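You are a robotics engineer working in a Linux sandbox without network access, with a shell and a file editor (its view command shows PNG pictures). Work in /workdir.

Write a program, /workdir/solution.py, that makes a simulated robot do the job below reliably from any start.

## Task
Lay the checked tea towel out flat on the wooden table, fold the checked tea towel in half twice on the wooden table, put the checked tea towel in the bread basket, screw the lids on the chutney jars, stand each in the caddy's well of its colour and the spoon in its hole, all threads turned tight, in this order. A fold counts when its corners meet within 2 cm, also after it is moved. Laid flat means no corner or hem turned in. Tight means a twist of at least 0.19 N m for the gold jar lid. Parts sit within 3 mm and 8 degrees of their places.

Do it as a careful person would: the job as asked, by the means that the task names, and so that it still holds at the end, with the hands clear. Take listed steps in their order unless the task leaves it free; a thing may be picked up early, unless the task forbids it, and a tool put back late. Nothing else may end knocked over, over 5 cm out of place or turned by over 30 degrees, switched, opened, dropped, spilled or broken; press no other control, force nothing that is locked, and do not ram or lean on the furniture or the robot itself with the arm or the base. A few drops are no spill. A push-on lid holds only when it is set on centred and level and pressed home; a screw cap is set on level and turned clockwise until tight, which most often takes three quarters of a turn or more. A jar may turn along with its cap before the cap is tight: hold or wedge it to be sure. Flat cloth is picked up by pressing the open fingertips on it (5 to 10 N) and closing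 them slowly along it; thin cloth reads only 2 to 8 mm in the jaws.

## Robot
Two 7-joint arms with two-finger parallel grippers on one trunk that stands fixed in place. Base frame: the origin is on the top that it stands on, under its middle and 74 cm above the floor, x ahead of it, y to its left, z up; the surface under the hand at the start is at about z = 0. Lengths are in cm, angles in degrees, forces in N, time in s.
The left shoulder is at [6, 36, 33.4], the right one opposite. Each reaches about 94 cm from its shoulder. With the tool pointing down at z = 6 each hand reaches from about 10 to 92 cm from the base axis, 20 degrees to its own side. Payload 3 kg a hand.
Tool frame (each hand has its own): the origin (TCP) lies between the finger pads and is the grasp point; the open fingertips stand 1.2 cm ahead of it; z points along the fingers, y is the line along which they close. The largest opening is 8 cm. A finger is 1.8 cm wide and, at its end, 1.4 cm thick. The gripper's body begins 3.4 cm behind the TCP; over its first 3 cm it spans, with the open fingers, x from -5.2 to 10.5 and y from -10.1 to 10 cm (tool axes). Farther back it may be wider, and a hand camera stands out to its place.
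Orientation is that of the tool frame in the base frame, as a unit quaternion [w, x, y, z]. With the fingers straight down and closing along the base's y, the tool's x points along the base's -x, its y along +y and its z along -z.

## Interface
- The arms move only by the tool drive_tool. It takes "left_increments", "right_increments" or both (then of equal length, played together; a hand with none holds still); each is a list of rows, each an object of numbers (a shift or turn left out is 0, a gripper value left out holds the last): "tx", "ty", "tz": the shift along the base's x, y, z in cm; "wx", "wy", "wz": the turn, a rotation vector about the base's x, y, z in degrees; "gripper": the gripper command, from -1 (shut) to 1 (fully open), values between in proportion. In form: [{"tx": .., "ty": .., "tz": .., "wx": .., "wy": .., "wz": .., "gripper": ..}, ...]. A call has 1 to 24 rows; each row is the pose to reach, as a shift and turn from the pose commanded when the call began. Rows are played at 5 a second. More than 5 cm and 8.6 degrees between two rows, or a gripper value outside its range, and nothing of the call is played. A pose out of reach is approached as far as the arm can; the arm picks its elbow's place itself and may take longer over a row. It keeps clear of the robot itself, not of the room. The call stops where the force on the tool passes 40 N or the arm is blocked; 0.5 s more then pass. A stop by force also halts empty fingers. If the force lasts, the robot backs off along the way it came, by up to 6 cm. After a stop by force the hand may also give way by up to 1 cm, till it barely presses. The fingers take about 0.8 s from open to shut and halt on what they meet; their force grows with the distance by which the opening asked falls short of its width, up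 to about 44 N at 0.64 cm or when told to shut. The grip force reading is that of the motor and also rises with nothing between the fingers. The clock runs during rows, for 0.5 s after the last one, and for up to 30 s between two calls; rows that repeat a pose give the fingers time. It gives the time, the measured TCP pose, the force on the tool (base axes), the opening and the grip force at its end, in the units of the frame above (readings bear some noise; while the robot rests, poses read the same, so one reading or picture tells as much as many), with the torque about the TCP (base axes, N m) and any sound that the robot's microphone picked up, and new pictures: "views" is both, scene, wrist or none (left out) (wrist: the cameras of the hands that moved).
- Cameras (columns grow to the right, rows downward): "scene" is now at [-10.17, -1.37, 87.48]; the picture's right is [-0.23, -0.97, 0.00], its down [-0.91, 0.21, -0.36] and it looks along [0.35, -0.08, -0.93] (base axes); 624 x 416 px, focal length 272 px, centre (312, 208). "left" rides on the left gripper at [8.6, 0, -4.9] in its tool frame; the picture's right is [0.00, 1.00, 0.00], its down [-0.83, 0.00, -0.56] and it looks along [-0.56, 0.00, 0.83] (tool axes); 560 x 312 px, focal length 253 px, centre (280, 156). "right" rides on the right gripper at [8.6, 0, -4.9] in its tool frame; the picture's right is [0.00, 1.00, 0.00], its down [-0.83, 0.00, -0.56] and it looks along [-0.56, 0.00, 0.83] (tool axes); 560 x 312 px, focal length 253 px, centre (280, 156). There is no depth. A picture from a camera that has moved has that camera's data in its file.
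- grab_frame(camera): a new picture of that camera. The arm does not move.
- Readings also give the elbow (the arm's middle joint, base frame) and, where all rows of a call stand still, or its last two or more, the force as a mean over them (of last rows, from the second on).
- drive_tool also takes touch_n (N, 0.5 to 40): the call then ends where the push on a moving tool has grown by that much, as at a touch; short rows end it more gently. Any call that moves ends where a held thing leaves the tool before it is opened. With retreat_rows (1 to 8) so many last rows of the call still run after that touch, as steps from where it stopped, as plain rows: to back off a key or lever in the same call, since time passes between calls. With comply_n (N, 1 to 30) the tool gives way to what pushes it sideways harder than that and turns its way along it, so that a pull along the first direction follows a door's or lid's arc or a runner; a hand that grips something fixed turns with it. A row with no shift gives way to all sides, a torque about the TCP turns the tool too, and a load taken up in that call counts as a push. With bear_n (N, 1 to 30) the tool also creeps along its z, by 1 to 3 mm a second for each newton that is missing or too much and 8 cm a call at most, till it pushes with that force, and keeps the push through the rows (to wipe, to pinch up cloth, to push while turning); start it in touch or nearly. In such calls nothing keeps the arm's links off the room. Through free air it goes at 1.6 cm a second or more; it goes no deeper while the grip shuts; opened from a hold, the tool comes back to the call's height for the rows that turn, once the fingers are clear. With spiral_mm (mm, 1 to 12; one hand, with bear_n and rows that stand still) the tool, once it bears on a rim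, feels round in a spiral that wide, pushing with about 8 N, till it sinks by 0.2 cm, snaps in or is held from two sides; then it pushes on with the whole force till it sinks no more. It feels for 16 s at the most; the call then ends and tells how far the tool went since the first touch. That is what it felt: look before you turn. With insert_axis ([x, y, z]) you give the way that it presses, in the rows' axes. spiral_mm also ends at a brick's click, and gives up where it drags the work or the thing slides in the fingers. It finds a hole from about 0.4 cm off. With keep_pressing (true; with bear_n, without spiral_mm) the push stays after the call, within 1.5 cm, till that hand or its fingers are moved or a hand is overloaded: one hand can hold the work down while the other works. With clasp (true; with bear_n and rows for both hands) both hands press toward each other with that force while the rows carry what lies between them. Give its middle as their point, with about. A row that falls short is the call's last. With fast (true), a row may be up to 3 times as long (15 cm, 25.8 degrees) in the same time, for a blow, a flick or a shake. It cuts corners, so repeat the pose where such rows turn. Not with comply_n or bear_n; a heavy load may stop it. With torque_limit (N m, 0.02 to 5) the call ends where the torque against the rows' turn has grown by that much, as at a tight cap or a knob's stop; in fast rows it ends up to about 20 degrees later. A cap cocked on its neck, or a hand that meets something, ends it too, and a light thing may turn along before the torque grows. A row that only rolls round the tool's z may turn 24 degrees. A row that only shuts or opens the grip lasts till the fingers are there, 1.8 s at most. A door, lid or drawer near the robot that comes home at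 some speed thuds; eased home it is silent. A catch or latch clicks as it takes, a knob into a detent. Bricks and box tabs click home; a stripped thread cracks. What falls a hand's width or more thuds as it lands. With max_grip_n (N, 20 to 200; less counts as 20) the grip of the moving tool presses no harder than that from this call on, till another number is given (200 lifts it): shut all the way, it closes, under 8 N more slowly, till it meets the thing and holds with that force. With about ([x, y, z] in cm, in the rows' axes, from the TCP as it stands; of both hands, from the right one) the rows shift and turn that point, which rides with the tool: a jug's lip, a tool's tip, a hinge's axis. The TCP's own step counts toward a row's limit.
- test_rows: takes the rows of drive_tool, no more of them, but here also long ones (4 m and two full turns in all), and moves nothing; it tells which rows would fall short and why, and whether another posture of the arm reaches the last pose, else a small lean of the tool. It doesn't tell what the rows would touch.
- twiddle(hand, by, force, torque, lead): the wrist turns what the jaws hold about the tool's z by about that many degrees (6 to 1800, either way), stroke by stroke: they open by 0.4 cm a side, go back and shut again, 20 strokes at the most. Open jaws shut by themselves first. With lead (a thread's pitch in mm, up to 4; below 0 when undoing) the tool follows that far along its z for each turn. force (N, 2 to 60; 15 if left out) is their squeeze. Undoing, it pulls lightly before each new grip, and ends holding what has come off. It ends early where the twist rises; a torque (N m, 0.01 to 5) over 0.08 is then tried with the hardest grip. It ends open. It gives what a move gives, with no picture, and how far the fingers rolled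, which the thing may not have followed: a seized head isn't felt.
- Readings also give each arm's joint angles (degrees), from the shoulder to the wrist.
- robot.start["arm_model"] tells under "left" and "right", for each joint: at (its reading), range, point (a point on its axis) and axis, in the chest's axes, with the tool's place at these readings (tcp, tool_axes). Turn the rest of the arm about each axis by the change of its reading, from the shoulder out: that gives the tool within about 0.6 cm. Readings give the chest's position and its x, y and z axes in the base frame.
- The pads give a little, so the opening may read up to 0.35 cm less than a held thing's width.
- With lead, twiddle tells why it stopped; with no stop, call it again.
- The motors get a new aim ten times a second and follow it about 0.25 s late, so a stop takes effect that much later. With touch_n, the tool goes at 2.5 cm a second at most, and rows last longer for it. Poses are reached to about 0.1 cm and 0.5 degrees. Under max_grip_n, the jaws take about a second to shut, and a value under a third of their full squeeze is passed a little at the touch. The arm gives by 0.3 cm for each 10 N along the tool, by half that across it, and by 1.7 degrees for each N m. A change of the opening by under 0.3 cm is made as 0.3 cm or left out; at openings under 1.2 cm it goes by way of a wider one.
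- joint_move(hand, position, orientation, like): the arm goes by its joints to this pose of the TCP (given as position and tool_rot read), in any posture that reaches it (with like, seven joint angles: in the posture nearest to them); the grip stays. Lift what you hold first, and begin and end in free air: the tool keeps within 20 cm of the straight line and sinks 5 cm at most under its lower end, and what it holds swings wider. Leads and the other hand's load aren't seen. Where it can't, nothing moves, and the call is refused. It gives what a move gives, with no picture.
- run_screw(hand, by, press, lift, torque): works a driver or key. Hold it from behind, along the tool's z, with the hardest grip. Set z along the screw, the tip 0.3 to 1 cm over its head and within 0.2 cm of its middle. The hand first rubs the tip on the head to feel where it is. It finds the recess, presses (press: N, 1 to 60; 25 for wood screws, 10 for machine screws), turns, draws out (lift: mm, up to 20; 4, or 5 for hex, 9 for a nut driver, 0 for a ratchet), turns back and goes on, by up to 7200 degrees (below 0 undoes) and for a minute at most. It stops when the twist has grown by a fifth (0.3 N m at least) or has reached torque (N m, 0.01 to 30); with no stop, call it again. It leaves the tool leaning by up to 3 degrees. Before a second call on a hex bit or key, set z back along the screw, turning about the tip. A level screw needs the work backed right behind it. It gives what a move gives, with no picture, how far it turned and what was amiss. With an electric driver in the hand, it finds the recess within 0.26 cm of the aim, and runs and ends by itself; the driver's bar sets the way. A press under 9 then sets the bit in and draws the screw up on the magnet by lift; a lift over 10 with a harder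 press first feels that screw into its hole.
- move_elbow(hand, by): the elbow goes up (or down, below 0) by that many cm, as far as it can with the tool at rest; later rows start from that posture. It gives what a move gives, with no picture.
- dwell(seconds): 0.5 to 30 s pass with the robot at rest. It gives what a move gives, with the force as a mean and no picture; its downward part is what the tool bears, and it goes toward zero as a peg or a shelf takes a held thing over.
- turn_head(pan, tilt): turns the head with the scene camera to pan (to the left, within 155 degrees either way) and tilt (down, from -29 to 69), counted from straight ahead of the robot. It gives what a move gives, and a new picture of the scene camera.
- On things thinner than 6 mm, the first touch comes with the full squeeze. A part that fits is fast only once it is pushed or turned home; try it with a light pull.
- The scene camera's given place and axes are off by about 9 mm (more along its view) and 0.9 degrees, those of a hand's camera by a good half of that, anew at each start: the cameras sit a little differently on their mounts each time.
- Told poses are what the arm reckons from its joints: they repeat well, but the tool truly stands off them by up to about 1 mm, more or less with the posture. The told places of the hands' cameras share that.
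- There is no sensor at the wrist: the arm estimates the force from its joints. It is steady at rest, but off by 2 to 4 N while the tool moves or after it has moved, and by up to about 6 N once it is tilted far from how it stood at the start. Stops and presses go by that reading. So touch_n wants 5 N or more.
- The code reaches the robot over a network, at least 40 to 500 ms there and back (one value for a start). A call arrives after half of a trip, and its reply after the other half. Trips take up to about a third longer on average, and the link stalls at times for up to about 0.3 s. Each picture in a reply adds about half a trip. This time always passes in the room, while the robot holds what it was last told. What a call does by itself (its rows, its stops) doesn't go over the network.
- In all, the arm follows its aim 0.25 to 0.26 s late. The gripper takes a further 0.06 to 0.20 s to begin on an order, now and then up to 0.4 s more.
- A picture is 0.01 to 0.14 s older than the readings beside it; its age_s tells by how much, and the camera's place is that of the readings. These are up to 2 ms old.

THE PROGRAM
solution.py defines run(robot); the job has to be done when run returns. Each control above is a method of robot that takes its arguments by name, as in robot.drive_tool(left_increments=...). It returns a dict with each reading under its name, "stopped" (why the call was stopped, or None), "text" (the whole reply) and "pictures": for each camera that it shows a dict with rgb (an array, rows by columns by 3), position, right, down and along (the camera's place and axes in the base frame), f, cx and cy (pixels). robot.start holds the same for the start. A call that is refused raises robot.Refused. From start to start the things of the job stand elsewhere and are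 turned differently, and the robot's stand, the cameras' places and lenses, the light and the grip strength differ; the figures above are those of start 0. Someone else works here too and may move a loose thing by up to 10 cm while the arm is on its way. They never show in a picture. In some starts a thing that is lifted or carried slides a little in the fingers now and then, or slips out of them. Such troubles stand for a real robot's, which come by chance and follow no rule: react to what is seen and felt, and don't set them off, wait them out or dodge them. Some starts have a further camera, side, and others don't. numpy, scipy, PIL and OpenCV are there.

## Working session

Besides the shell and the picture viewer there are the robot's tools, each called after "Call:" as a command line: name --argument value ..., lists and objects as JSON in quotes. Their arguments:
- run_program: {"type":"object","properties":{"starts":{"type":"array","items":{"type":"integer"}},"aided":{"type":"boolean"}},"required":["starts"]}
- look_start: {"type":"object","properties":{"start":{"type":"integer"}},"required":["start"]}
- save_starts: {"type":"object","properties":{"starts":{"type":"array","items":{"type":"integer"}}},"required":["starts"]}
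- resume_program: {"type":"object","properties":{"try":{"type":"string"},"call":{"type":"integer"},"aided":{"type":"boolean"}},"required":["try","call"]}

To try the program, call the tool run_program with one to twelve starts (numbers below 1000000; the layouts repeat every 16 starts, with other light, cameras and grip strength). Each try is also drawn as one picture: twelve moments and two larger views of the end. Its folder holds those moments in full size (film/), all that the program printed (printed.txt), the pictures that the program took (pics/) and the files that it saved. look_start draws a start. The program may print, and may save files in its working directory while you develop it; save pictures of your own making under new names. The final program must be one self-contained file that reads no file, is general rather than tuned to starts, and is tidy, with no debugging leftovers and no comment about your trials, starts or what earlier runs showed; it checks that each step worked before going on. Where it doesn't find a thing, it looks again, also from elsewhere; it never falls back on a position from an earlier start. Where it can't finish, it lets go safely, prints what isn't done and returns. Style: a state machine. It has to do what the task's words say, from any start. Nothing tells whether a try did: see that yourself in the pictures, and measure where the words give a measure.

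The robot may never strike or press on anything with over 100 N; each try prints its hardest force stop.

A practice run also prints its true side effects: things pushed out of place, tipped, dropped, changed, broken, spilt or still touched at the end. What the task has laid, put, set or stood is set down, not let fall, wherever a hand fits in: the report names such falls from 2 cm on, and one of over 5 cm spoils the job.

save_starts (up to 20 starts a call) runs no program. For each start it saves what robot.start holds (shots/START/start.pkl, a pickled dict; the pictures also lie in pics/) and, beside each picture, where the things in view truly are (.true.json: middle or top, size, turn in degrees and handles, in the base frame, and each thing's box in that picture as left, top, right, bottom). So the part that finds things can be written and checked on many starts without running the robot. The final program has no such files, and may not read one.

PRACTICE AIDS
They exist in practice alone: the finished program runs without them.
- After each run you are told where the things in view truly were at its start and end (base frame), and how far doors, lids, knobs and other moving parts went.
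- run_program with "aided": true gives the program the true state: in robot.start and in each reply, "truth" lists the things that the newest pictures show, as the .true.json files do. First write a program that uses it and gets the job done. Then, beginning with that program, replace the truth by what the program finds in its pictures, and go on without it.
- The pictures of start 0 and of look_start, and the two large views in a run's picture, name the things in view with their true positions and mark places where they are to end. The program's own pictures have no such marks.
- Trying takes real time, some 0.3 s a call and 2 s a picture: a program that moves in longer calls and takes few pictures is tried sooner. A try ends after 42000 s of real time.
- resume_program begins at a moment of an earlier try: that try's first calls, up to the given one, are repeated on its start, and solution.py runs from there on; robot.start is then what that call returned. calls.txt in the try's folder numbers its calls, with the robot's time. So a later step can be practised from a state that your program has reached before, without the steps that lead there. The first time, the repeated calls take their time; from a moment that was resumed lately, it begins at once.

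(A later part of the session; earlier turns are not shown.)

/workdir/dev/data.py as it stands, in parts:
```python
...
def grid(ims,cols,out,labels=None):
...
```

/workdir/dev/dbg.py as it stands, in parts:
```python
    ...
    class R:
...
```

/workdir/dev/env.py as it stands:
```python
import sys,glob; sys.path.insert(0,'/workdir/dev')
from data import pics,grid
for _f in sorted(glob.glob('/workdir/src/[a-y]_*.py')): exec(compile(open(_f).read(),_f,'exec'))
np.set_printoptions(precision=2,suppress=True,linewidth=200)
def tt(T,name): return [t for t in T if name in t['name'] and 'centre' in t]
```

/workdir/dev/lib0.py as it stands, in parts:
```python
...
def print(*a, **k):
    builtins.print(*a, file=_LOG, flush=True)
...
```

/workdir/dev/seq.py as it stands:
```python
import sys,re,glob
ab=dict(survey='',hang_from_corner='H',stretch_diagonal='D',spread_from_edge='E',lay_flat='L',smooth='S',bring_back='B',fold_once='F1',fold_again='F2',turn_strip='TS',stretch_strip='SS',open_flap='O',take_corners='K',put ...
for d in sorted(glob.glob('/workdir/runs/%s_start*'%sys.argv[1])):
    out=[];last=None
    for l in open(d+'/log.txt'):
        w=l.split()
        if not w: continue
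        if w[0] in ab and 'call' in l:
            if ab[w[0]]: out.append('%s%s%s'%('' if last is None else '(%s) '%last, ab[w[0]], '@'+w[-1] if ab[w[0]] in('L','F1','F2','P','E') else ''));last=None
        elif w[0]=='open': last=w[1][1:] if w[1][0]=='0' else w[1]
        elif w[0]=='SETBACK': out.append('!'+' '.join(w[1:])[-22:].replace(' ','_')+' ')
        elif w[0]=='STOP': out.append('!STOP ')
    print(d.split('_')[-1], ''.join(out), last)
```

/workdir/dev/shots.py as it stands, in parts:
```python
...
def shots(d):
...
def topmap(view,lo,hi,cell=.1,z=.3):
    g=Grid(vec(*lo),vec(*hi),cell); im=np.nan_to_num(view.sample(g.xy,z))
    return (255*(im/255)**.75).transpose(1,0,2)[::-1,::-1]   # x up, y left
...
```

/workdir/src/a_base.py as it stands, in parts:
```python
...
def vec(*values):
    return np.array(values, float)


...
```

```bash
cd /workdir; python3 dev/seq.py 200; cat dev/shots.py; cat dev/full.py; cat dev/t1.py; cat dev/fb.sh; ls runs | tail -20
```

```text
start0 (.31) HD(.49) E@101(.71) L@129(.98) B(1.00) F1@162(.51) TS(.51) B(.51) F2@217O(.26) B!forced_Q (.26) r(.25) HD(.37) E@300(.34) HD!STOP !e_from_after_the_stop) (.33) r(.41) HD(.30) E@388(.23) HD(.31) E@431(.53) HD(.34) E@471(.60) L@497(.72) HD(.37) E@552(.53) HD!_3.0,_-90.0,_0.0,_0.0] (.28) r(.29) HD(.27) E@631(.48) HD!STOP !e_from_after_the_stop) (.37) r(.79) HD(.32) E@716(.52) HD(.45) E@764 .49
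start1 (.31) HD(.47) E@99(.68) L@125(.98) S(1.00) F1@159!STOP !STOP !STOP (.51) TS(.51) B(.51) F2@215O(.26) B!forced_Q (.27) r(.26) HD!_end_is_not_to_be_seen (.16) r(.15) H!STOP D!_the_hand_at_the_towel (.23) r(.19) HD(.34) E@349(.41) HD(.51) E@390(.64) L@416(.88) S(.97) S!_the_hand_at_the_towel r(.97) L@460(.93) S(.98) B(.97) F1@500!STOP !STOP (.50) TS(.51) B(.51) B(.50) B(.51) F2@573O(.26) B(.27) KP@636CWCWr None
start2 (.31) HD(.46) E@97(.68) L@125(.98) S(1.00) F1@159!forced_H (.51) r(.51) L@205!STOP (.52) L@231(.49) HD(.34) E@284(.50) HD(.31) E@333(.40) HD(.34) E@381(.61) HD!STOP !ld_thing_left_the_tool (.35) r(.15) HD(.34) E@467(.29) HD(.37) E@511(.27) HD!_end_is_not_to_be_seen (.21) r(.17) HD!_end_is_not_to_be_seen (.15) r(.15) HD!_end_is_not_to_be_seen (.20) r(.15) H!STOP D!_the_hand_at_the_towel (.24) r(.20) HD(.41) E@657(.47) H!STOP D(.30) E@701(.39) HD(.29) E@742 .35
start3 (.31) HD(.46) E@101(.67) L@129(.96) B(.99) B(.99) F1@170!STOP (.51) TS(.51) B(.51) B(.51) F2@234O(.26) B(.27) K!forced_D r(.22) HD!_end_is_not_to_be_seen (.19) r(.16) HD(.35) E@345(.45) HD(.35) E@393(.58) HD(.40) E@434(.47) HD(.41) E@475(.67) L@502!l_could_not_be_pinched r(.69) L@534(.92) S(.96) S(.97) L@584(.95) S(.96) S(.99) B(.98) F1@632(.51) TS(.51) B(.51) B(.50) r None
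start4 (.31) HD(.43) E@105(.67) L@131(.97) S(1.00) F1@165(.51) TS(.51) B(.50) F2@218O(.25) B(.26) KP@281!forced_B r(.26) HT!STOP (.22) HD!_the_hand_at_the_towel (.22) r(.18) HD(.24) E@370(.39) HD(.39) E@410(.53) HD(.41) E@454(.68) L@480!STOP (.96) S(.99) B(.99) F1@523(.50) TS(.51) B(.49) F2@578O(.28) HD(.41) E@648(.83) L@673(.96) S(.98) S(.98) B(.97) r None
start5 (.31) HD(.45) E@99(.71) L@124(.97) B(.99) F1@158!STOP (.51) TS(.51) B(.50) B(.51) F2@222O(.27) B!forced_Q (.27) r(.27) HD(.33) E@305(.66) HD(.49) E@361(.55) L@372(.53) HD(.34) E@425(.49) HD!STOP !e_from_after_the_stop) (.27) r(.49) L@478!STOP (.51) L@507(.51) HD(.27) E@559(.52) HD(.43) E@600(.52) L@612!STOP (.52) HD(.36) E@666(.54) HD!_3.0,_-90.0,_0.0,_0.0] (.23) r(.26) HD!_3.0,_-90.0,_0.0,_0.0] (.20) r(.22) HD(.24) E@782 .48
start6 (.31) H!3.0,_-146.0,_0.0,_0.0] r(.31) HD(.41) E@123(.69) L@149(.98) B(.99) F1@183(.51) TS(.51) B(.51) B(.52) F2@246O(.26) B(.27) K!forced_P r(.14) HT!3.0,_-100.1,_0.0,_0.0] r(.14) HT!13.0,_167.0,_0.0,_0.0] r(.14) HT!13.0,_166.9,_0.0,_0.0] r(.14) HT!3.0,_-102.3,_0.0,_0.0] r(.14) HT!13.0,_166.8,_0.0,_0.0] r(.14) HT!13.0,_166.6,_0.0,_0.0] r(.14) HT!3.0,_-102.2,_0.0,_0.0] r(.14) HT!13.0,_167.0,_0.0,_0.0] r(.14) HT!3.0,_-102.5,_0.0,_0.0] r(.14) HT!3.0,_-102.3,_0.0,_0.0] r(.14) HT!13.0,_166.8,_0.0,_0.0] r(.14) HT!13.0,_167.1,_0.0,_0.0] r(.14) HT!13.0,_166.8,_0.0,_0.0] r(.14) HT!13.0,_167.0,_0.0,_0.0] r(.14) r None
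start9 (.31) HD!no_longer_where_it_was (.36) r(.33) HD(.35) E@126(.60) HD(.30) E@170(.34) HD(.34) E@213(.50) HD!12.0,_-91.6,_3.2,_0.4] (.31) r(.74) HD(.37) E@306(.53) HD!_the_hand_at_the_towel (.28) r(.27) HD(.38) E@375(.54) HD(.29) E@416(.26) HD!STOP (.29) E@462(.61) HD(.31) E@516(.53) HD(.43) E@560!STOP (.78) L@587(.87) S(.89) S(.90) L@627(.97) S(.98) S!_the_hand_at_the_towel r(.98) L@671(.96) B(.98) F1@703!the_hands_at_the_towel r(.98) F1@714!the_hands_at_the_towel r(.98) F1@724!the_hands_at_the_towel r(.98) F1@734!the_hands_at_the_towel r(.98) r None
"""shots(rundir) -> [(state, nth, call, camera, View, truth)]"""
from env import *
import json,os,pickle,re
def shots(d):
    lenses={h:Lens() for h in HANDS}; states=[(0,'init')]
    for l in open(d+'/log.txt'):
        k,_,v=l.partition(' ')
        if k=='MOUNTS':
            for L,m in zip(lenses.values(),eval(v)): L.mount=np.array(m)
        if k=='WOOD':
            for L,m in zip(lenses.values(),eval(v)): L.wood=np.array(m)
        m=re.match(r'^([a-z_]+) .*?([0-9.]+) call (\d+)$',l)
        if m: states.append((float(m[2]),m[1]))
    calls=[l.split() for l in open(d+'/calls.txt') if 'grab_frame' in l]
    fs=sorted((f for f in glob.glob(d+'/pics/*.png') if '/000_' not in f),key=lambda f:int(os.path.basename(f).split('_')[0]))
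    calls=calls[-len(fs):]
    try: G=[t[1] for t in pickle.load(open(d+'/truth.pkl','rb')) if t[0] is None]
    except Exception: G=[]
    G=([None]*len(fs)+G)[-len(fs):]
    out=[]
    for f,c,g in zip(fs,calls,G):
        cam=f[:-4].split('_')[-1]
        if cam not in HANDS: continue
        past=[s for t,s in states if t<=float(c[1])-.25]
        def view(f=f,cam=cam):
            j=json.load(open(f[:-4]+'.json')); j['rgb']=cv2.imread(f)[...,::-1].copy(); return View(j,lenses[cam])
        out.append((past[-1],past.count(past[-1]),int(c[0]),cam,view,g))
    return out
def topmap(view,lo,hi,cell=.1,z=.3):
    g=Grid(vec(*lo),vec(*hi),cell); im=np.nan_to_num(view.sample(g.xy,z))
    return (255*(im/255)**.75).transpose(1,0,2)[::-1,::-1]   # x up, y left
if __name__=='__main__':
    cols,cell=int(sys.argv[1]),float(sys.argv[2]); b=list(map(float,sys.argv[3].split(','))); ims=[];lab=[]
    for a in sys.argv[4:]:
        run,st,sel=a.split(':')
        for d in sorted(glob.glob('/workdir/runs/%s*'%run)):
            S=[s for s in shots(d) if re.match(st,s[0]+str(s[1]))]
            for s in (S if sel=='' else [S[int(i)] for i in sel.split(',') if -len(S)<=int(i)<len(S)]):
                ims.append(topmap(s[4](),b[:2],b[2:],cell) if cell<1 else cv2.resize(255*(s[4]().rgb/255)**.75,None,fx=cell-1,fy=cell-1,interpolation=cv2.INTER_AREA)); lab.append('%s %s %d'%(d.split('start')[-1],s[0][:8],s[2]))
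    grid(ims,cols,'/tmp/m.png',lab)
_run, _wt = run, work_through
def hook(cls, name, after=None):
    f = getattr(cls, name)
    def g(self, *a, **k):
        if name == 'survey' and time.time() - _T0 > LIMIT[0] * 60 and self.stage == CRUMPLED or time.time() - _T0 > LIMIT[1] * 60: raise SystemExit
        if name == 'take_spoon' and not LIMIT[2]: raise SystemExit
        log(name, getattr(self, 'colour', ''), self.worker.reading['time_s'], 'call', NCALL[0])
        try: r = f(self, *a, **k)
        except Setback as e: log('SETBACK', e); raise
        if after: after(self)
        return r
    g.__name__ = name; setattr(cls, name, g)
def after(cls, name, fn):
    f = getattr(cls, name)
    def g(self, *a, **k):
        r = f(self, *a, **k); fn(self, r, *a); return r
    g.__name__ = name; setattr(cls, name, g)
def hooks():
    instrument(None, None)
    for n in 'survey hang_from_corner stretch_diagonal spread_from_edge spread_from_side lay_flat smooth bring_back fold_once turn_strip stretch_strip open_flap fold_again take_corners hand_over recover fetch smooth_in_basket'.split():
        if hasattr(TowelWork, n): hook(TowelWork, n)
    hook(TowelWork, 'put_in_basket'); hook(TowelWork, 'check_basket', lambda T: log('   BASKET', T.basket.centre, T.basket.yaw, tw(), spreadc()))
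    for n in 'get_ready set_upright take_spoon cap_jar screw_lid reseat_lid stand_jar stand_spoon pick_up_spoon straighten_spoon check_result recover'.split(): hook(JarWork, n)
    after(Worker, 'scoop', lambda w, r, pins, *a: (log('   scoop', *['%s %s w%.2f' % (h[0], pins[h][:2], w.width(h)) for h in pins]), [w.view(h) for h in pins if VIEWS and len(pins) == 1]))
    _wo, _pg = TowelWork.wipe_open, Worker.play_grips
    def wo(T, fold, flap):
        w = T.worker
        def pg(w, *a):
            r = _pg(w, *a)
            if 'out of reach' in w.reading['text']: log('   SHORT', w.reading['text'].split('\n')[-1][:150])
            if TRUTH and VIEWS: [w.view(h) for h in HANDS]; rel(fold, 'step')
            return r
        if TRUTH: w.call('grab_frame', camera='scene'); rel(fold, 'low flap %.2f' % flap)
        Worker.play_grips = pg
        try: _wo(T, fold, flap)
        finally: Worker.play_grips = _pg
        if TRUTH: w.call('grab_frame', camera='scene'); rel(fold, 'wiped')
        LAST[:] = [fold]
    TowelWork.wipe_open = wo
    after(TowelWork, 'fold_once', lambda T, r: (T.worker.call('grab_frame', camera='scene'), rel(LAST[0], 'pressed')) if TRUTH else 0)
    after(TowelWork, 'hand_over', lambda T, r: offs(T.worker, 'given', 'right') if TRUTH else 0)
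    after(Worker, 'release', lambda w, r, h, *a: offs(w, 'free', 'right') if TRUTH and a == (3.0, 8.0) else 0)
    after(TowelWork, 'far_edge', lambda T, r, g, *a: log('   far_edge', g, r[0] - g, '%.1f' % heading(r[1])))
    after(Worker, 'press_down', lambda w, r, t, o: log('   press', *['%s F%.1f dz%.2f r%.2f' % (h[0], w.force(h)[2], w.pose(h)[2] - t[h][2], w.pose(h)[5] - t[h][5]) for h in t]))
    after(Worker, 'shut_gently', lambda w, r, h, *a: offs(w, 'shut', h) if TRUTH else 0)
    after(TowelWork, 'let_go_outward', lambda T, r: offs(T.worker, 'let go', 'left') if TRUTH else 0)
    _g = Worker.grip
    def grip(self, h, o, **k):
        _g(self, h, o, **k)
        if o == 0: log('   grip', h, self.width(h))
    Worker.grip = grip
    _fb = find_basket
    def fb(view, near, reach):
        r = _fb(view, near, reach); t = [x for x in true('basket') if 'centre' in x]
        log('   basket', r and (r.centre, r.yaw), t and (t[0]['centre'][:2], t[0]['yaw'] + 90)); return r
    globals()['find_basket'] = fb
def rel(fold, tag):
    t = true('towel')
    if not t: return
    c = np.array(t[0]['own_corners']); E = np.array([fold.way, left_of(fold.way)]).T; q = (c[:, :2] - fold.origin) @ E
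    log('  ', tag, *['%d:(%.1f,%.1f|%.1f)' % (i, *q[i], c[i, 2]) for i in range(4)], spreadc() if abs(fold.way[1]) > .7 else '')
LAST = []
VIEWS = False
LIMIT = (35, 80, True)
def work_through(work, state, *a):
    if isinstance(work, TowelWork):
        w = work.worker; log('MOUNTS', [l.mount.tolist() for l in w.lenses.values()]); log('WOOD', [l.wood.tolist() for l in w.lenses.values()]); log('POSTS', np.array(w.posts).tolist())
    return _wt(work, state, *a)
def run(robot):
    hooks()
    import traceback, sys; sys.stdout = _LOG
    try: _run(robot)
    except SystemExit: pass
    except Exception: log(traceback.format_exc()); builtins.print('CRASH', file=sys.__stdout__)
    finally:
        log('end call', NCALL[0], round(time.time() - _T0)); pickle.dump(TRUTH.get('all'), open('truth.pkl', 'wb'))
# forced faults in the towel phase, by layout
LIMIT = (75, 90, False)
_h0 = hooks
def hooks():
    _h0(); once = [True]
    def kind(): return 'QQHDBQPHQBDQQQQQ'[layout()]
    def due(k):
        if once and kind() == k: once.pop(); log('SETBACK forced', k); return True
    def wrap(name, k, act):
        f = getattr(TowelWork, name)
        def g(T):
            if due(k): act(T); T.stage = CRUMPLED; raise Setback('forced')
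            return f(T)
        g.__name__ = name; setattr(TowelWork, name, g)
    wrap('take_corners', 'Q', lambda T: T.draw(vec(0, -4.0)))
    wrap('turn_strip', 'H', lambda T: 0)
    wrap('hand_over', 'D', lambda T: T.worker.grip('left', 3.0))
    wrap('put_in_basket', 'P', lambda T: (T.worker.move(right=pose((30, -45), 27, -60, -58, -30)), T.worker.grip('right', 3.0)))
    wrap('check_basket', 'B', lambda T: 0)
#!/bin/bash
cd /workdir; dev/build.sh dev/clib.py dev/flib.py src/z_main.py dev/full.py "$@"
194_start71
194_start73
195_start64
195_start66
195_start67
195_start68
195_start70
195_start76
196_start61
197_start61
198_start61
199_start61
200_start0
200_start1
200_start2
200_start3
200_start4
200_start5
200_start6
200_start9
```

```bash
cd /workdir/dev; python3 - <<'E'
from shots import *
for d in ['200_start0','200_start9']:
    S=shots('/workdir/runs/'+d)
    print(d,' '.join('%d:%s%d/%s'%(s[2],s[0][:4],s[1],s[3][0]) for s in S))
s=S[10]
t=[x for x in s[5] if 'towel' in x.get('name','')]
print({k:(v if len(str(v))<300 else str(v)[:100]) for k,v in t[0].items()} if t else [x.get('name') for x in s[5]])
E
```

```text
200_start0 4:get_1/r 7:get_1/r 10:get_1/r 13:get_1/r 16:get_1/r 19:get_1/r 22:get_1/r 28:get_1/l 31:get_1/l 34:get_1/l 37:get_1/l 40:get_1/l 43:get_1/l 46:get_1/l 52:get_1/r 55:get_1/r 73:hang1/l 76:hang1/l 87:stre1/r 90:stre1/r 104:spre1/l 107:spre1/l 129:lay_1/l 135:lay_1/l 136:lay_1/r 154:brin1/l 162:fold1/l 168:fold1/l 175:fold1/l 176:fold1/r 200:turn1/l 209:brin2/l 217:fold1/l 224:fold1/l 229:open1/l 233:open1/l 241:open1/l 249:brin3/l 257:surv9/l 272:hang2/l 275:hang2/l 286:stre2/r 289:stre2/r 303:spre2/l 312:surv11/l 315:hang3/l 318:hang3/l 329:stre3/r 332:stre3/r 356:surv12/l 359:hang4/l 363:hang4/l 374:stre4/r 377:stre4/r 391:spre3/l 400:surv13/l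 403:hang5/l 406:hang5/l 417:stre5/r 420:stre5/r 434:spre4/l 443:hang6/l 446:hang6/l 457:stre6/r 460:stre6/r 474:spre5/l 477:spre5/l 497:lay_2/l 503:lay_2/l 504:lay_2/r 523:hang7/l 527:hang7/l 538:stre7/r 541:stre7/r 555:spre6/l 564:hang8/l 568:hang8/l 579:stre8/r 582:stre8/r 602:hang9/l 605:hang9/l 616:stre9/r 619:stre9/r 634:spre7/l 643:hang10/l 647:hang10/l 658:stre10/r 661:stre10/r 685:surv20/l 688:hang11/l 691:hang11/l 702:stre11/r 705:stre11/r 719:spre8/l 728:hang12/l 732:hang12/l 739:hang12/l 750:stre12/r 753:stre12/r 767:spre9/l 770:spre9/l
200_start9 4:get_1/r 7:get_1/r 10:get_1/r 13:get_1/r 16:get_1/r 19:get_1/r 22:get_1/r 28:get_1/l 31:get_1/l 34:get_1/l 37:get_1/l 40:get_1/l 43:get_1/l 46:get_1/l 52:get_1/r 55:get_1/r 69:surv1/l 72:hang1/l 83:stre1/r 86:stre1/r 97:surv2/l 101:hang2/l 112:stre2/r 115:stre2/r 129:spre1/l 138:surv3/l 141:surv3/l 145:hang3/l 156:stre3/r 159:stre3/r 173:spre2/l 182:surv4/l 185:surv4/l 188:hang4/l 199:stre4/r 202:stre4/r 216:spre3/l 225:surv5/l 229:hang5/l 236:hang5/l 247:stre5/r 250:stre5/r 275:surv6/l 278:surv6/l 281:hang6/l 292:stre6/r 295:stre6/r 309:spre4/l 318:surv7/l 322:hang7/l 333:stre7/r 344:surv8/l 348:hang8/l 360:stre8/r 363:stre8/r 378:spre5/l 387:surv9/l 391:hang9/l 402:stre9/r 405:stre9/r 419:spre6/l 428:surv10/l 431:surv10/l 435:hang10/l 446:stre10/r 449:stre10/r 465:spre7/l 468:spre7/l 488:surv11/l 491:hang11/l 502:stre11/r 505:stre11/r 519:spre8/l 528:surv12/l 531:surv12/l 535:hang12/l 546:stre12/r 549:stre12/r 563:spre9/l 566:spre9/l 587:surv13/l 592:lay_1/l 593:lay_1/r 611:surv14/l 619:surv15/l 627:surv16/l 633:lay_2/l 634:lay_2/r 653:surv17/l 661:surv18/l 671:surv19/l 676:lay_3/l 677:lay_3/r 695:surv20/l 703:surv21/l 714:surv22/l 724:surv23/l 734:surv24/l 744:surv25/l
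{'name': 'checked tea towel', 'centre': [22.6, -24.2, 1.8], 'corners': [[16.7, -30.6, 1.6], [27.2, -39.4, 1.0], [36.9, -20.6, 0.1], [18.7, -11.8, 0.1]], 'top_z': 6.3, 'own_corners': [[19.6, -16.6, 0.1], [14.1, -22.2, 2.0], [29.0, -35.4, 0.3], [36.9, -20.6, 0.1]], 'lies_open': 0.31}
```

```bash
cd /workdir/dev; cat > cyc.py <<'E'
"""cyc.py run first last : per hang cycle: before, trailed, after diagonal (true corners drawn)"""
from shots import *
import sys
def corners(s):
    t=[x for x in (s[5] or []) if 'towel' in x.get('name','') and 'own_corners' in x]
    return np.array(t[0]['own_corners']) if t else None
def tm(s,c,half=26,cell=.16,mark=None):
    lo,hi=vec(*c)-half,vec(*c)+half
    im=np.ascontiguousarray(topmap(s[4](),lo,hi,cell)).astype(np.uint8)
    C=corners(s); px=lambda p:(int((hi[1]-p[1])/cell),int((hi[0]-p[0])/cell))
    if C is not None:
        for i,p in enumerate(C):
            cv2.circle(im,px(p),3,(0,0,255),-1); cv2.putText(im,str(i),(px(p)[0]+4,px(p)[1]-2),0,.5,(0,0,255),2)
    if mark is not None: cv2.drawMarker(im,px(mark),(0,200,0),cv2.MARKER_CROSS,14,2)
    return im
def tcp(s):
    v=s[4](); R=v.told_axes.as_matrix(); 
    z=-.56*R[:,1]+.83*R[:,2]; x=-.83*R[:,1]-.56*R[:,2]
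    return v.told_position-8.6*x+4.9*z
if __name__=='__main__':
  ims=[];lab=[]
  for a in sys.argv[1:]:
    run,f,l=a.split(':')
    S=shots('/workdir/runs/'+run)
    for i,s in enumerate(S):
        if s[0]=='stretch_diagonal' and S[i-1][0]!='stretch_diagonal' and int(f)<=s[1]<=int(l):
            j=i-1
            while tcp(S[j])[2]<16: j-=1
            C=corners(S[j]); c=C[:,:2].mean(0) if C is not None else (55,28)
            ims.append(tm(S[j],c,mark=tcp(S[i-1]))); lab.append('%s #%d @%d'%(run[-3:],s[1],S[j][2]))
            ims.append(tm(s,(50,25),mark=tcp(S[i+1]) if S[i+1][0]==s[0] else None)); lab.append('@%d'%s[2])
            k=i
            while S[k][0]=='stretch_diagonal' and k<len(S)-1: k+=1
            ims.append(tm(S[k],(55,27))); lab.append('%s @%d'%(S[k][0][:6],S[k][2]))
  grid(ims,6,'/tmp/m.png',lab)
E
python3 cyc.py 200_start0:1:8
```

```text
(no output)
```

View /tmp/m.png

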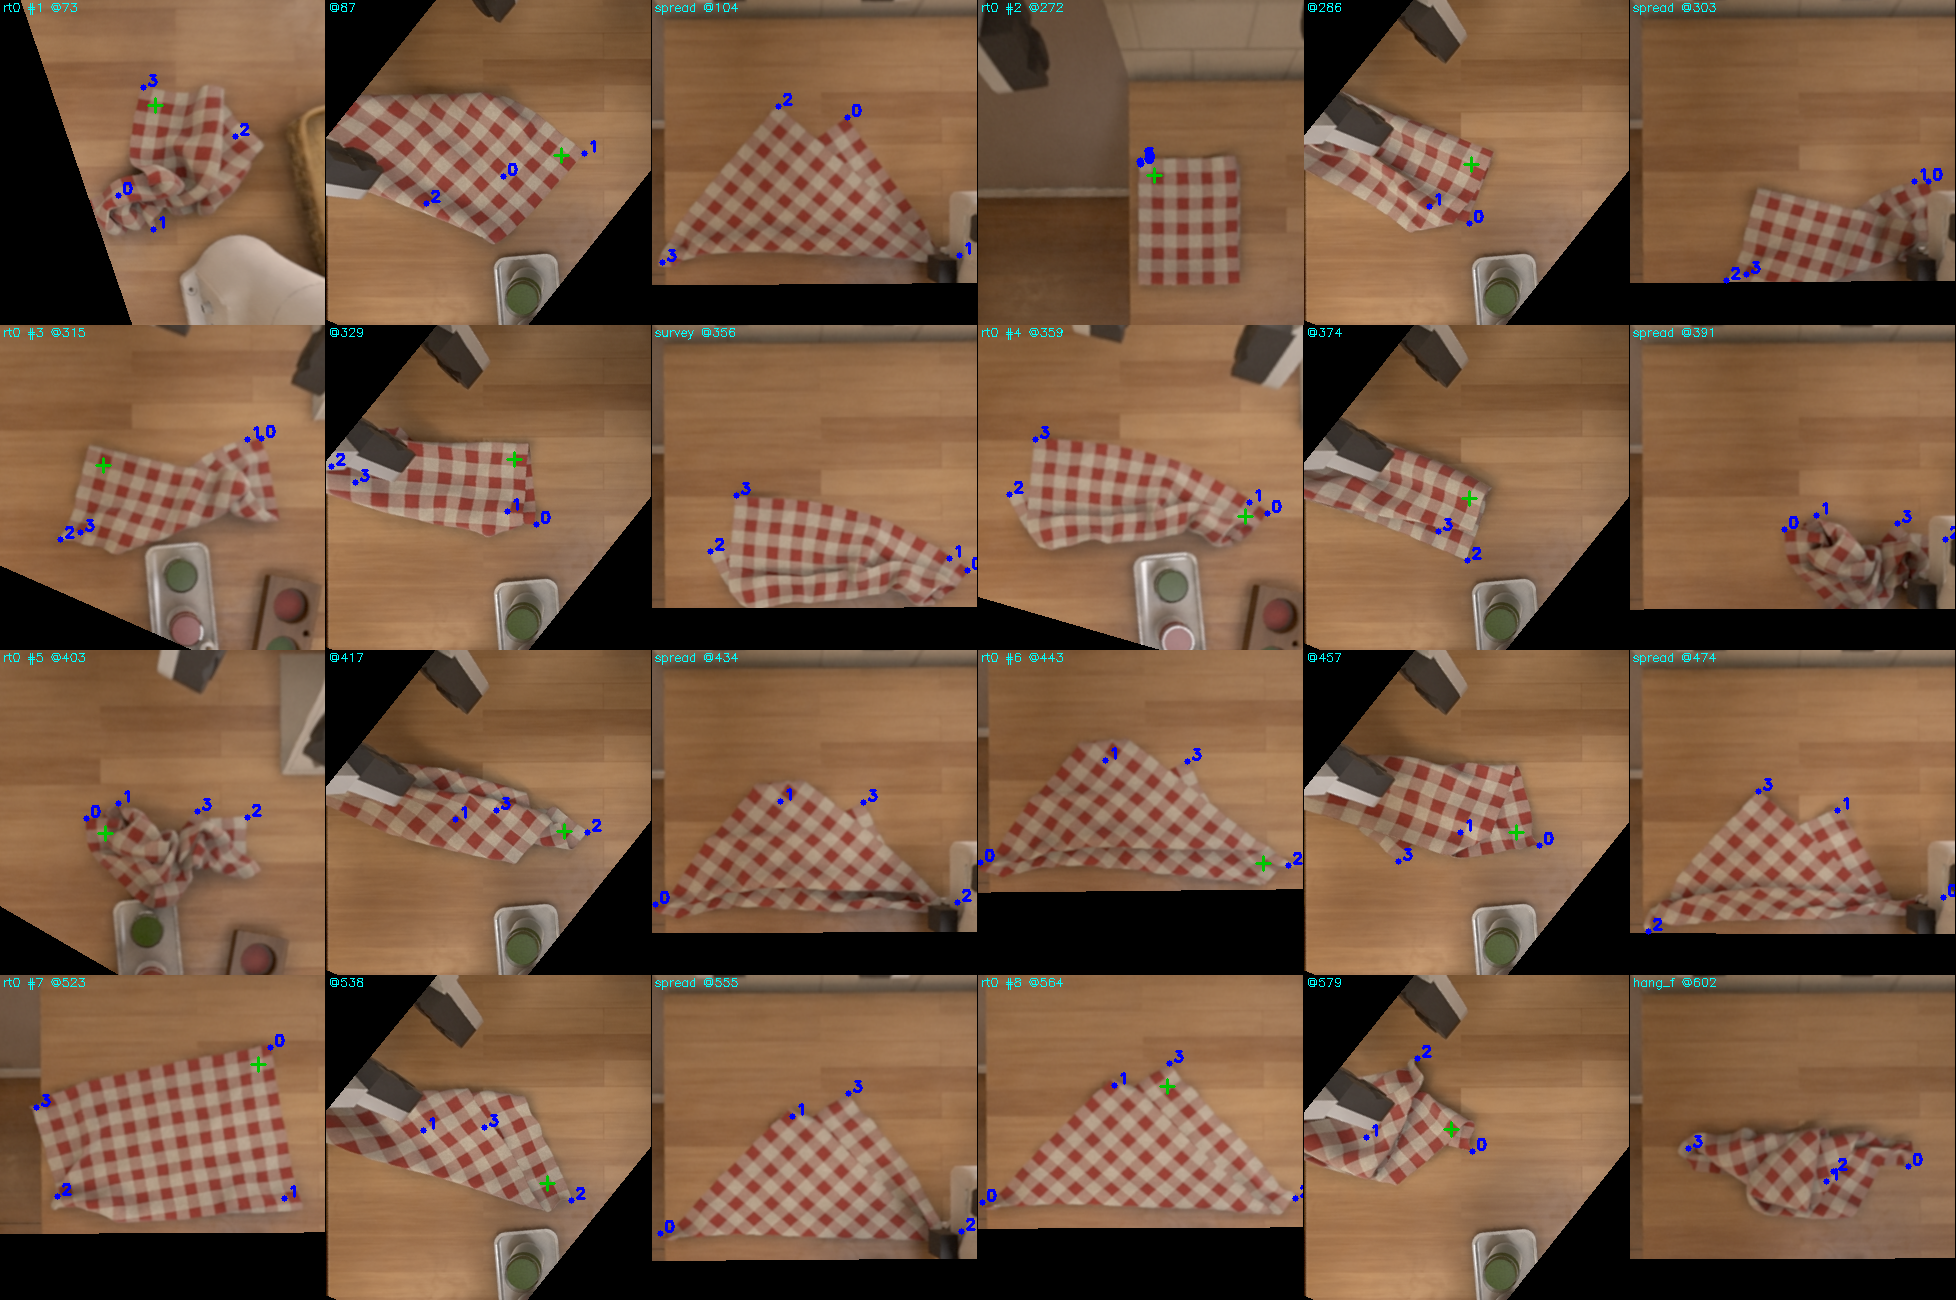

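```bash
cd /workdir/dev; sed -i 's/cell=.16,mark/cell=.2,mark/' cyc.py; sed -i "s/grid(ims,6,/grid(ims,int(os.environ.get('C',6)),/" cyc.py; python3 cyc.py 200_start9:1:12
```

```text
(no output)
```

View /tmp/m.png

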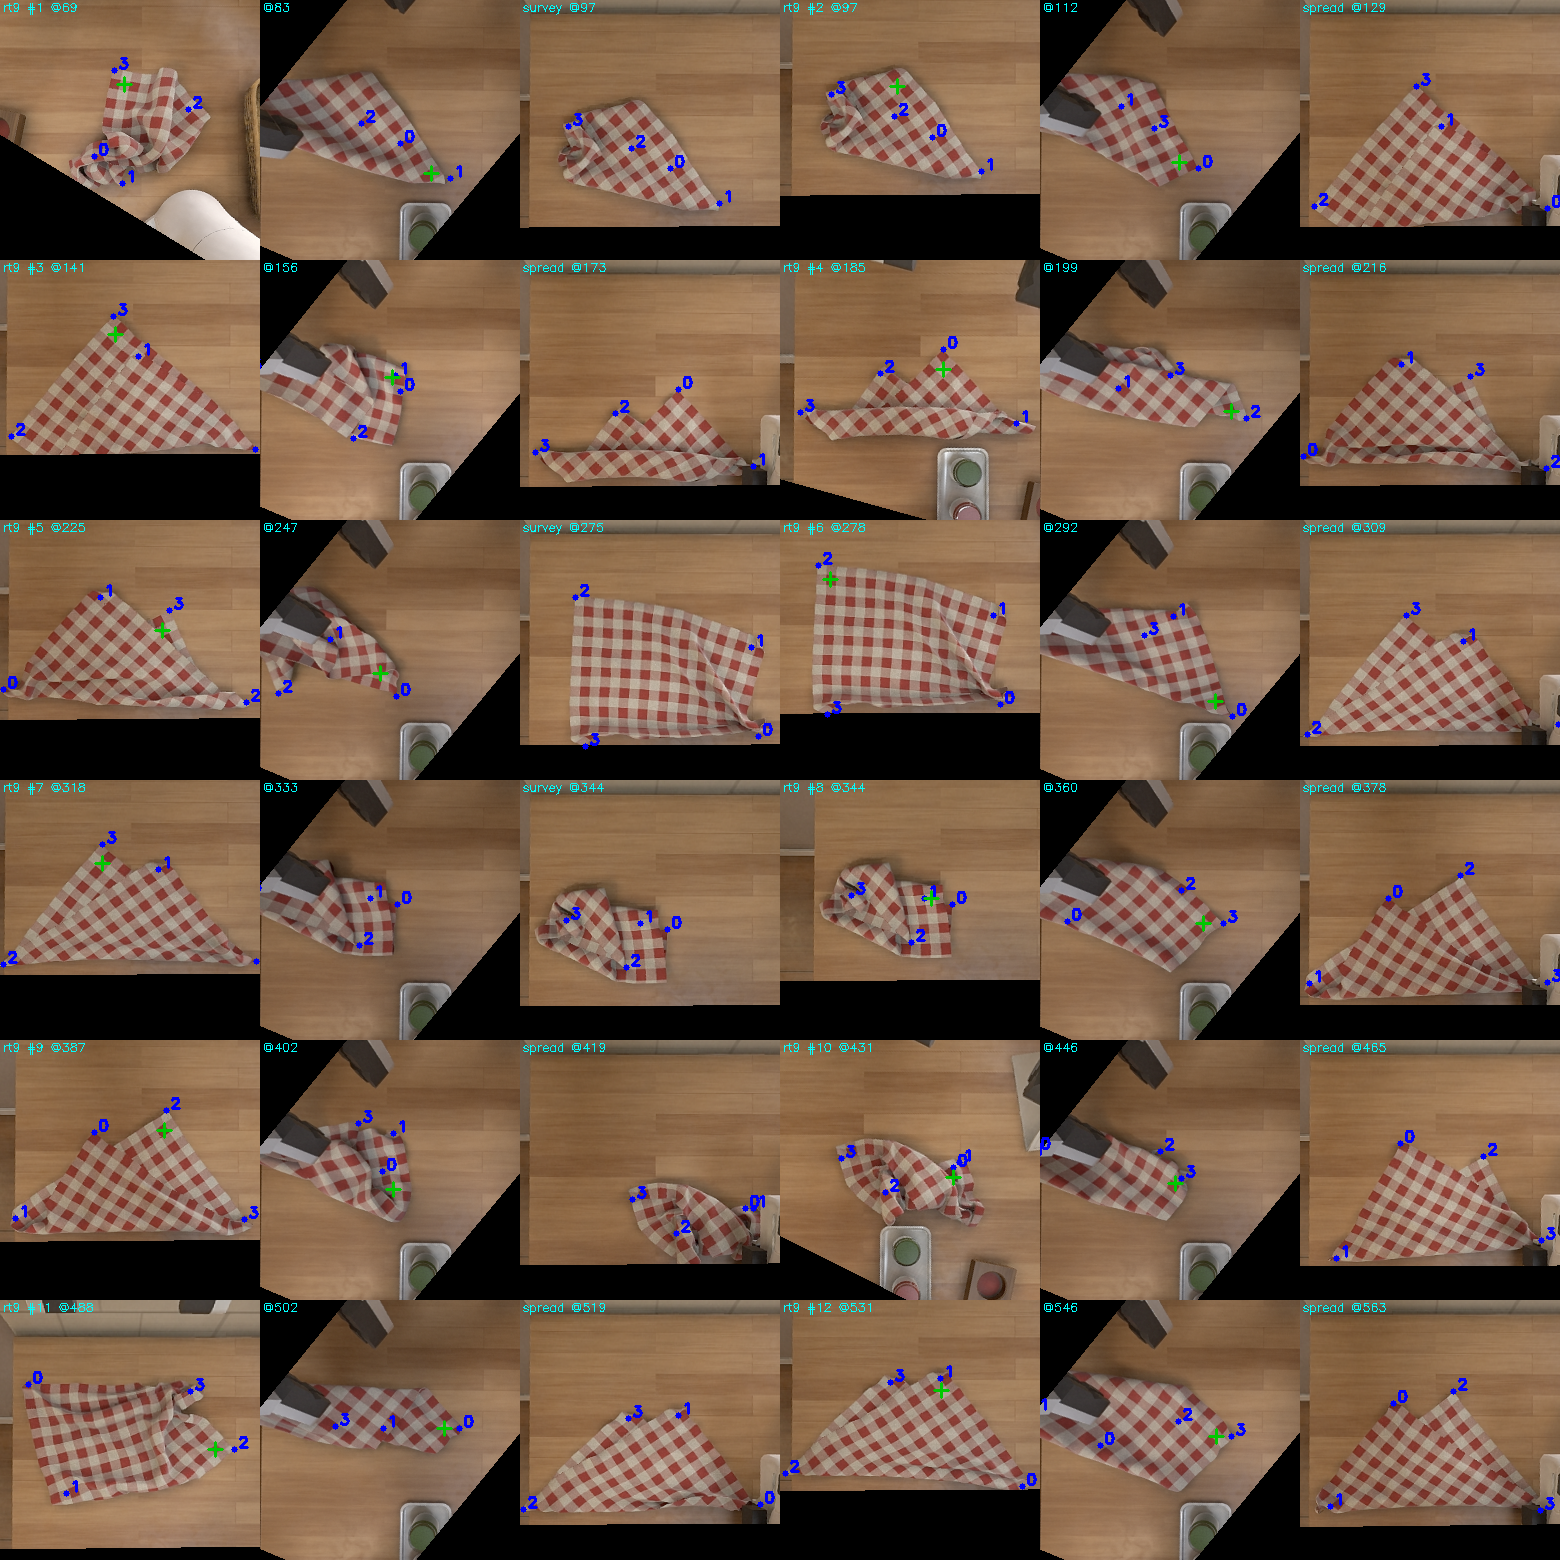

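```bash
cd /workdir; grep -n -A12 "forced Q" runs/200_start0/log.txt | cut -c1-200; sed -n 275,282p runs/200_start0/calls.txt | cut -c1-250; cat dev/clib.py | head -60; cat dev/dbg.py
```

```text
73:SETBACK forced Q
74-take_corners: forced
75-recover  494.8 call 262
76-survey  504.4 call 269
77-   look l True [55.61 41.39] 20.4x16.4 y0.2 s0.52 e0.88 (65.8,49.5|0.89) (45.3,49.7|0.88) (45.4,33.2|0.86) 
78-         open 0.25 top 2.3 [[64.7,49.2,0.2],[64.9,49.0,0.1],[65.3,49.3,1.0],[65.4,49.1,0.4]] 
79-hang_from_corner  507.3 call 272
80-   press l F12.8 dz0.32 r-0.02
81-   pinch l [  62.49   46.56 -136.28] w0.29
82-stretch_diagonal  543.4 call 283
83-   look r False [46.38 29.98] 17.3x12.6 y-37.8 s3.28 e0.54  
84-         open 0.37 top 14.8 [[40.2,24.6,0.1],[42.9,31.0,0.1],[54.7,54.9,14.7],[54.2,54.7,14.2]] 
85-   press r F9.4 dz0.09 r0.16
275 514.8 s grab_frame
276 516.6 s drive_tool
277 519.6 s drive_tool
278 524.2 s drive_tool
279 525.4 s drive_tool
280 531.0 s drive_tool
281 536.1 s drive_tool
282 541.7 s drive_tool
MOUNTS = {}
def tw():
    t = true('towel'); return '' if not t else 'open %.2f top %.1f ' % (t[0]['lies_open'], t[0]['top_z']) + str(t[0]['own_corners']).replace(' ', '')
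def instrument(w, T):
    _look = TowelWork.look; _over = TowelWork.look_over
    def look(self, hand, xy, *a, **k):
        return report(self, hand, _look(self, hand, xy, *a, **k))
    def over(self, xy):
        r = _over(self, xy); return r if hasattr(r, 'told') else report(self, 'over', r)
    TowelWork.look_over = over
    def report(self, hand, r):
        s = ''; r.told = 1
        if r.found:
            b, st = r.rectangle(); s = '%s %.1fx%.1f y%.1f s%.2f e%.2f' % (b.centre, b.depth, b.breadth, b.yaw, st, r.evenness(b) if min(b.depth, b.breadth) > 8 else 0) + ' ' + ' '.join('(%.1f,%.1f|%.2f)' % (*c.xy, c.likeness) for c in r.corners(.6))
        log('   look', hand[0], r.found and r.whole, s, '\n        ', tw(), spreadc() if self.stage > 2 else ''); return r
    TowelWork.look = look
    _p = Worker.pinch
    def pinch(self, g, *a, **k):
        try: return _p(self, g, *a, **k)
        finally: log('   pinch', *['%s %s w%.2f' % (h[0], g[h][[0, 1, 3]], self.width(h)) for h in g])
    Worker.pinch = pinch
    _t = TowelWork.tauten
    def taut(self, l):
        r = _t(self, l); log('   taut %.1f' % r, self.worker.force('left')); return r
    TowelWork.tauten = taut
def machine(w, T, state, limit=14, stop=()):
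    n = 0
    while state and n < limit and state.__name__ not in stop:
        n += 1; log(state.__name__, w.reading['time_s'], 'call', NCALL[0])
        try: state = state()
        except Setback as e:
            log('SETBACK', e)
            try: T.recover()
            except Setback as e: log('SETBACK in recover', e)
            state = T.survey
    log('end', w.reading['time_s'], 'call', NCALL[0], round(time.time() - _T0))
    pickle.dump(TRUTH.get('all'), open('truth.pkl', 'wb'))
def restore(robot):
    """dev/resume.txt: one line per resume, 'rundir stage laid state stop1,stop2'"""
    spec = open('/workdir/dev/resume.txt').read().split('\n')[variant()].split(); log(spec)
    w = Worker(robot); w.reading = dict(w.reading); w.reading['pictures'] = pickle.load(open('/workdir/shots/0/start.pkl', 'rb'))['pictures']
    J = JarWork(w); T = TowelWork(w); instrument(w, T)
    for line in open('/workdir/runs/%s/log.txt' % spec[0]):
        k, _, v = line.partition(' ')
        if k in ('MOUNTS', 'WOOD', 'POSTS'): log(line.strip()); v = eval(v)
        if k == 'MOUNTS':
            for l, m in zip(w.lenses.values(), v): l.mount = np.array(m)
        if k == 'WOOD':
            for l, m in zip(w.lenses.values(), v): l.wood = np.array(m)
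        if k == 'POSTS': w.posts = [tuple(p) for p in v]
    T.place = CLEAR_AREA if len(spec) < 5 or "EDGE" not in spec[-1] else vec(50, 45); T.stage = int(spec[1]); T.laid = bool(int(spec[2])); NCALL[0] = int(spec[3])
    if 'left_position' not in w.reading: w.call('dwell', seconds=0.5)
    return w, J, T, spec[4:]
def see(w, tag):
    w.call('grab_frame', camera='scene'); log('  ', tag, tw())
def watch(w):
    _c, _g = Worker.carry, Worker.grip
    def carry(self, *a, **k):
        _c(self, *a, **k); see(self, 'carried')
    def grip(self, h, o, **k):


# ---- dev only
import builtins, time, json, pickle
_LOG = open('log.txt', 'a')
def log(*a): builtins.print(*a, file=_LOG, flush=True)
np.set_printoptions(precision=2, suppress=True, linewidth=200)
TRUTH = {}
_T0 = time.time()
_call = Arms.call
def _traced(self, name, **kw):
    out = _call(self, name, **kw)
    if out.get('truth'): TRUTH['now'] = out['truth']; TRUTH.setdefault('all', []).append((out.get('time_s'), out['truth']))
    if out.get('stopped') and 'as was asked' not in out['stopped']: log('  STOP', out['time_s'], out['stopped'][:140])
    return out
Arms.call = _traced
def true(name):
    return [t for t in TRUTH.get('now', []) if name in t['name']]
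def st(a, h, tag):
    L = a.reading; log(tag, 't', L['time_s'], a.pose(h), 'F', L[h + '_ft_force'], 'Tz', L[h + '_torque'][2], 'w', L[h + '_width'], 'g', L[h + '_gripper_force'], 'j', [round(x) for x in L[h + '_joint angles']])
def variant():
    f = '/workdir/dev/variant.txt'; k = int(open(f).read()); open(f, 'w').write(str(k + 1)); log('variant', k); return k
NCALL = [0]
def _count(robot_call):
    def f(self, *a, **k):
        NCALL[0] += 1; return robot_call(self, *a, **k)
    return f
Arms.call = _count(Arms.call); Arms.reaches = _count(Arms.reaches)
CADDIES = [[22.1, 2.3], [23.9, 1.7], [20.5, 4.9], [20.5, 2.7], [23.6, 2.9], [19.7, 2.0], [20.6, 4.2], [18.1, 4.0], [23.3, 1.8], [20.8, 2.0], [24.1, 3.7], [23.4, 5.2], [22.7, 3.1], [21.2, 2.3], [21.1, 2.8], [20.0, 4.3]]
def layout():
    c = next(t['centre'][:2] for _, T in TRUTH['all'] for t in T if 'caddy' in t['name'])
    return int(np.linalg.norm(np.array(CADDIES) - c, axis=1).argmin())
_reaches = Arms.reaches; NFAIL = {}
def reaches(self, hand, path):
    t = self.robot.test_rows; box = []
    class R:
        def test_rows(_, **k): box.append(t(**k)); return box[0]
    rb, self.robot = self.robot, R()
    try: r = _reaches(self, hand, path)
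    finally: self.robot = rb
    key = self.reading['time_s']; NFAIL[key] = NFAIL.get(key, 0) + (not r)
    if not r and NFAIL[key] < 3: log('    noreach', hand[0], self.pose(hand).round(), '->', np.atleast_2d(path)[-1].round(), [round(x) for x in self.reading[hand + '_joint angles']], box[0][hand + ' hand would fall short'][:130])
    return r
Arms.reaches = reaches
```

```bash
cd /workdir/dev; python3 cyc.py 200_start2:2:13
```

```text
(no output)
```

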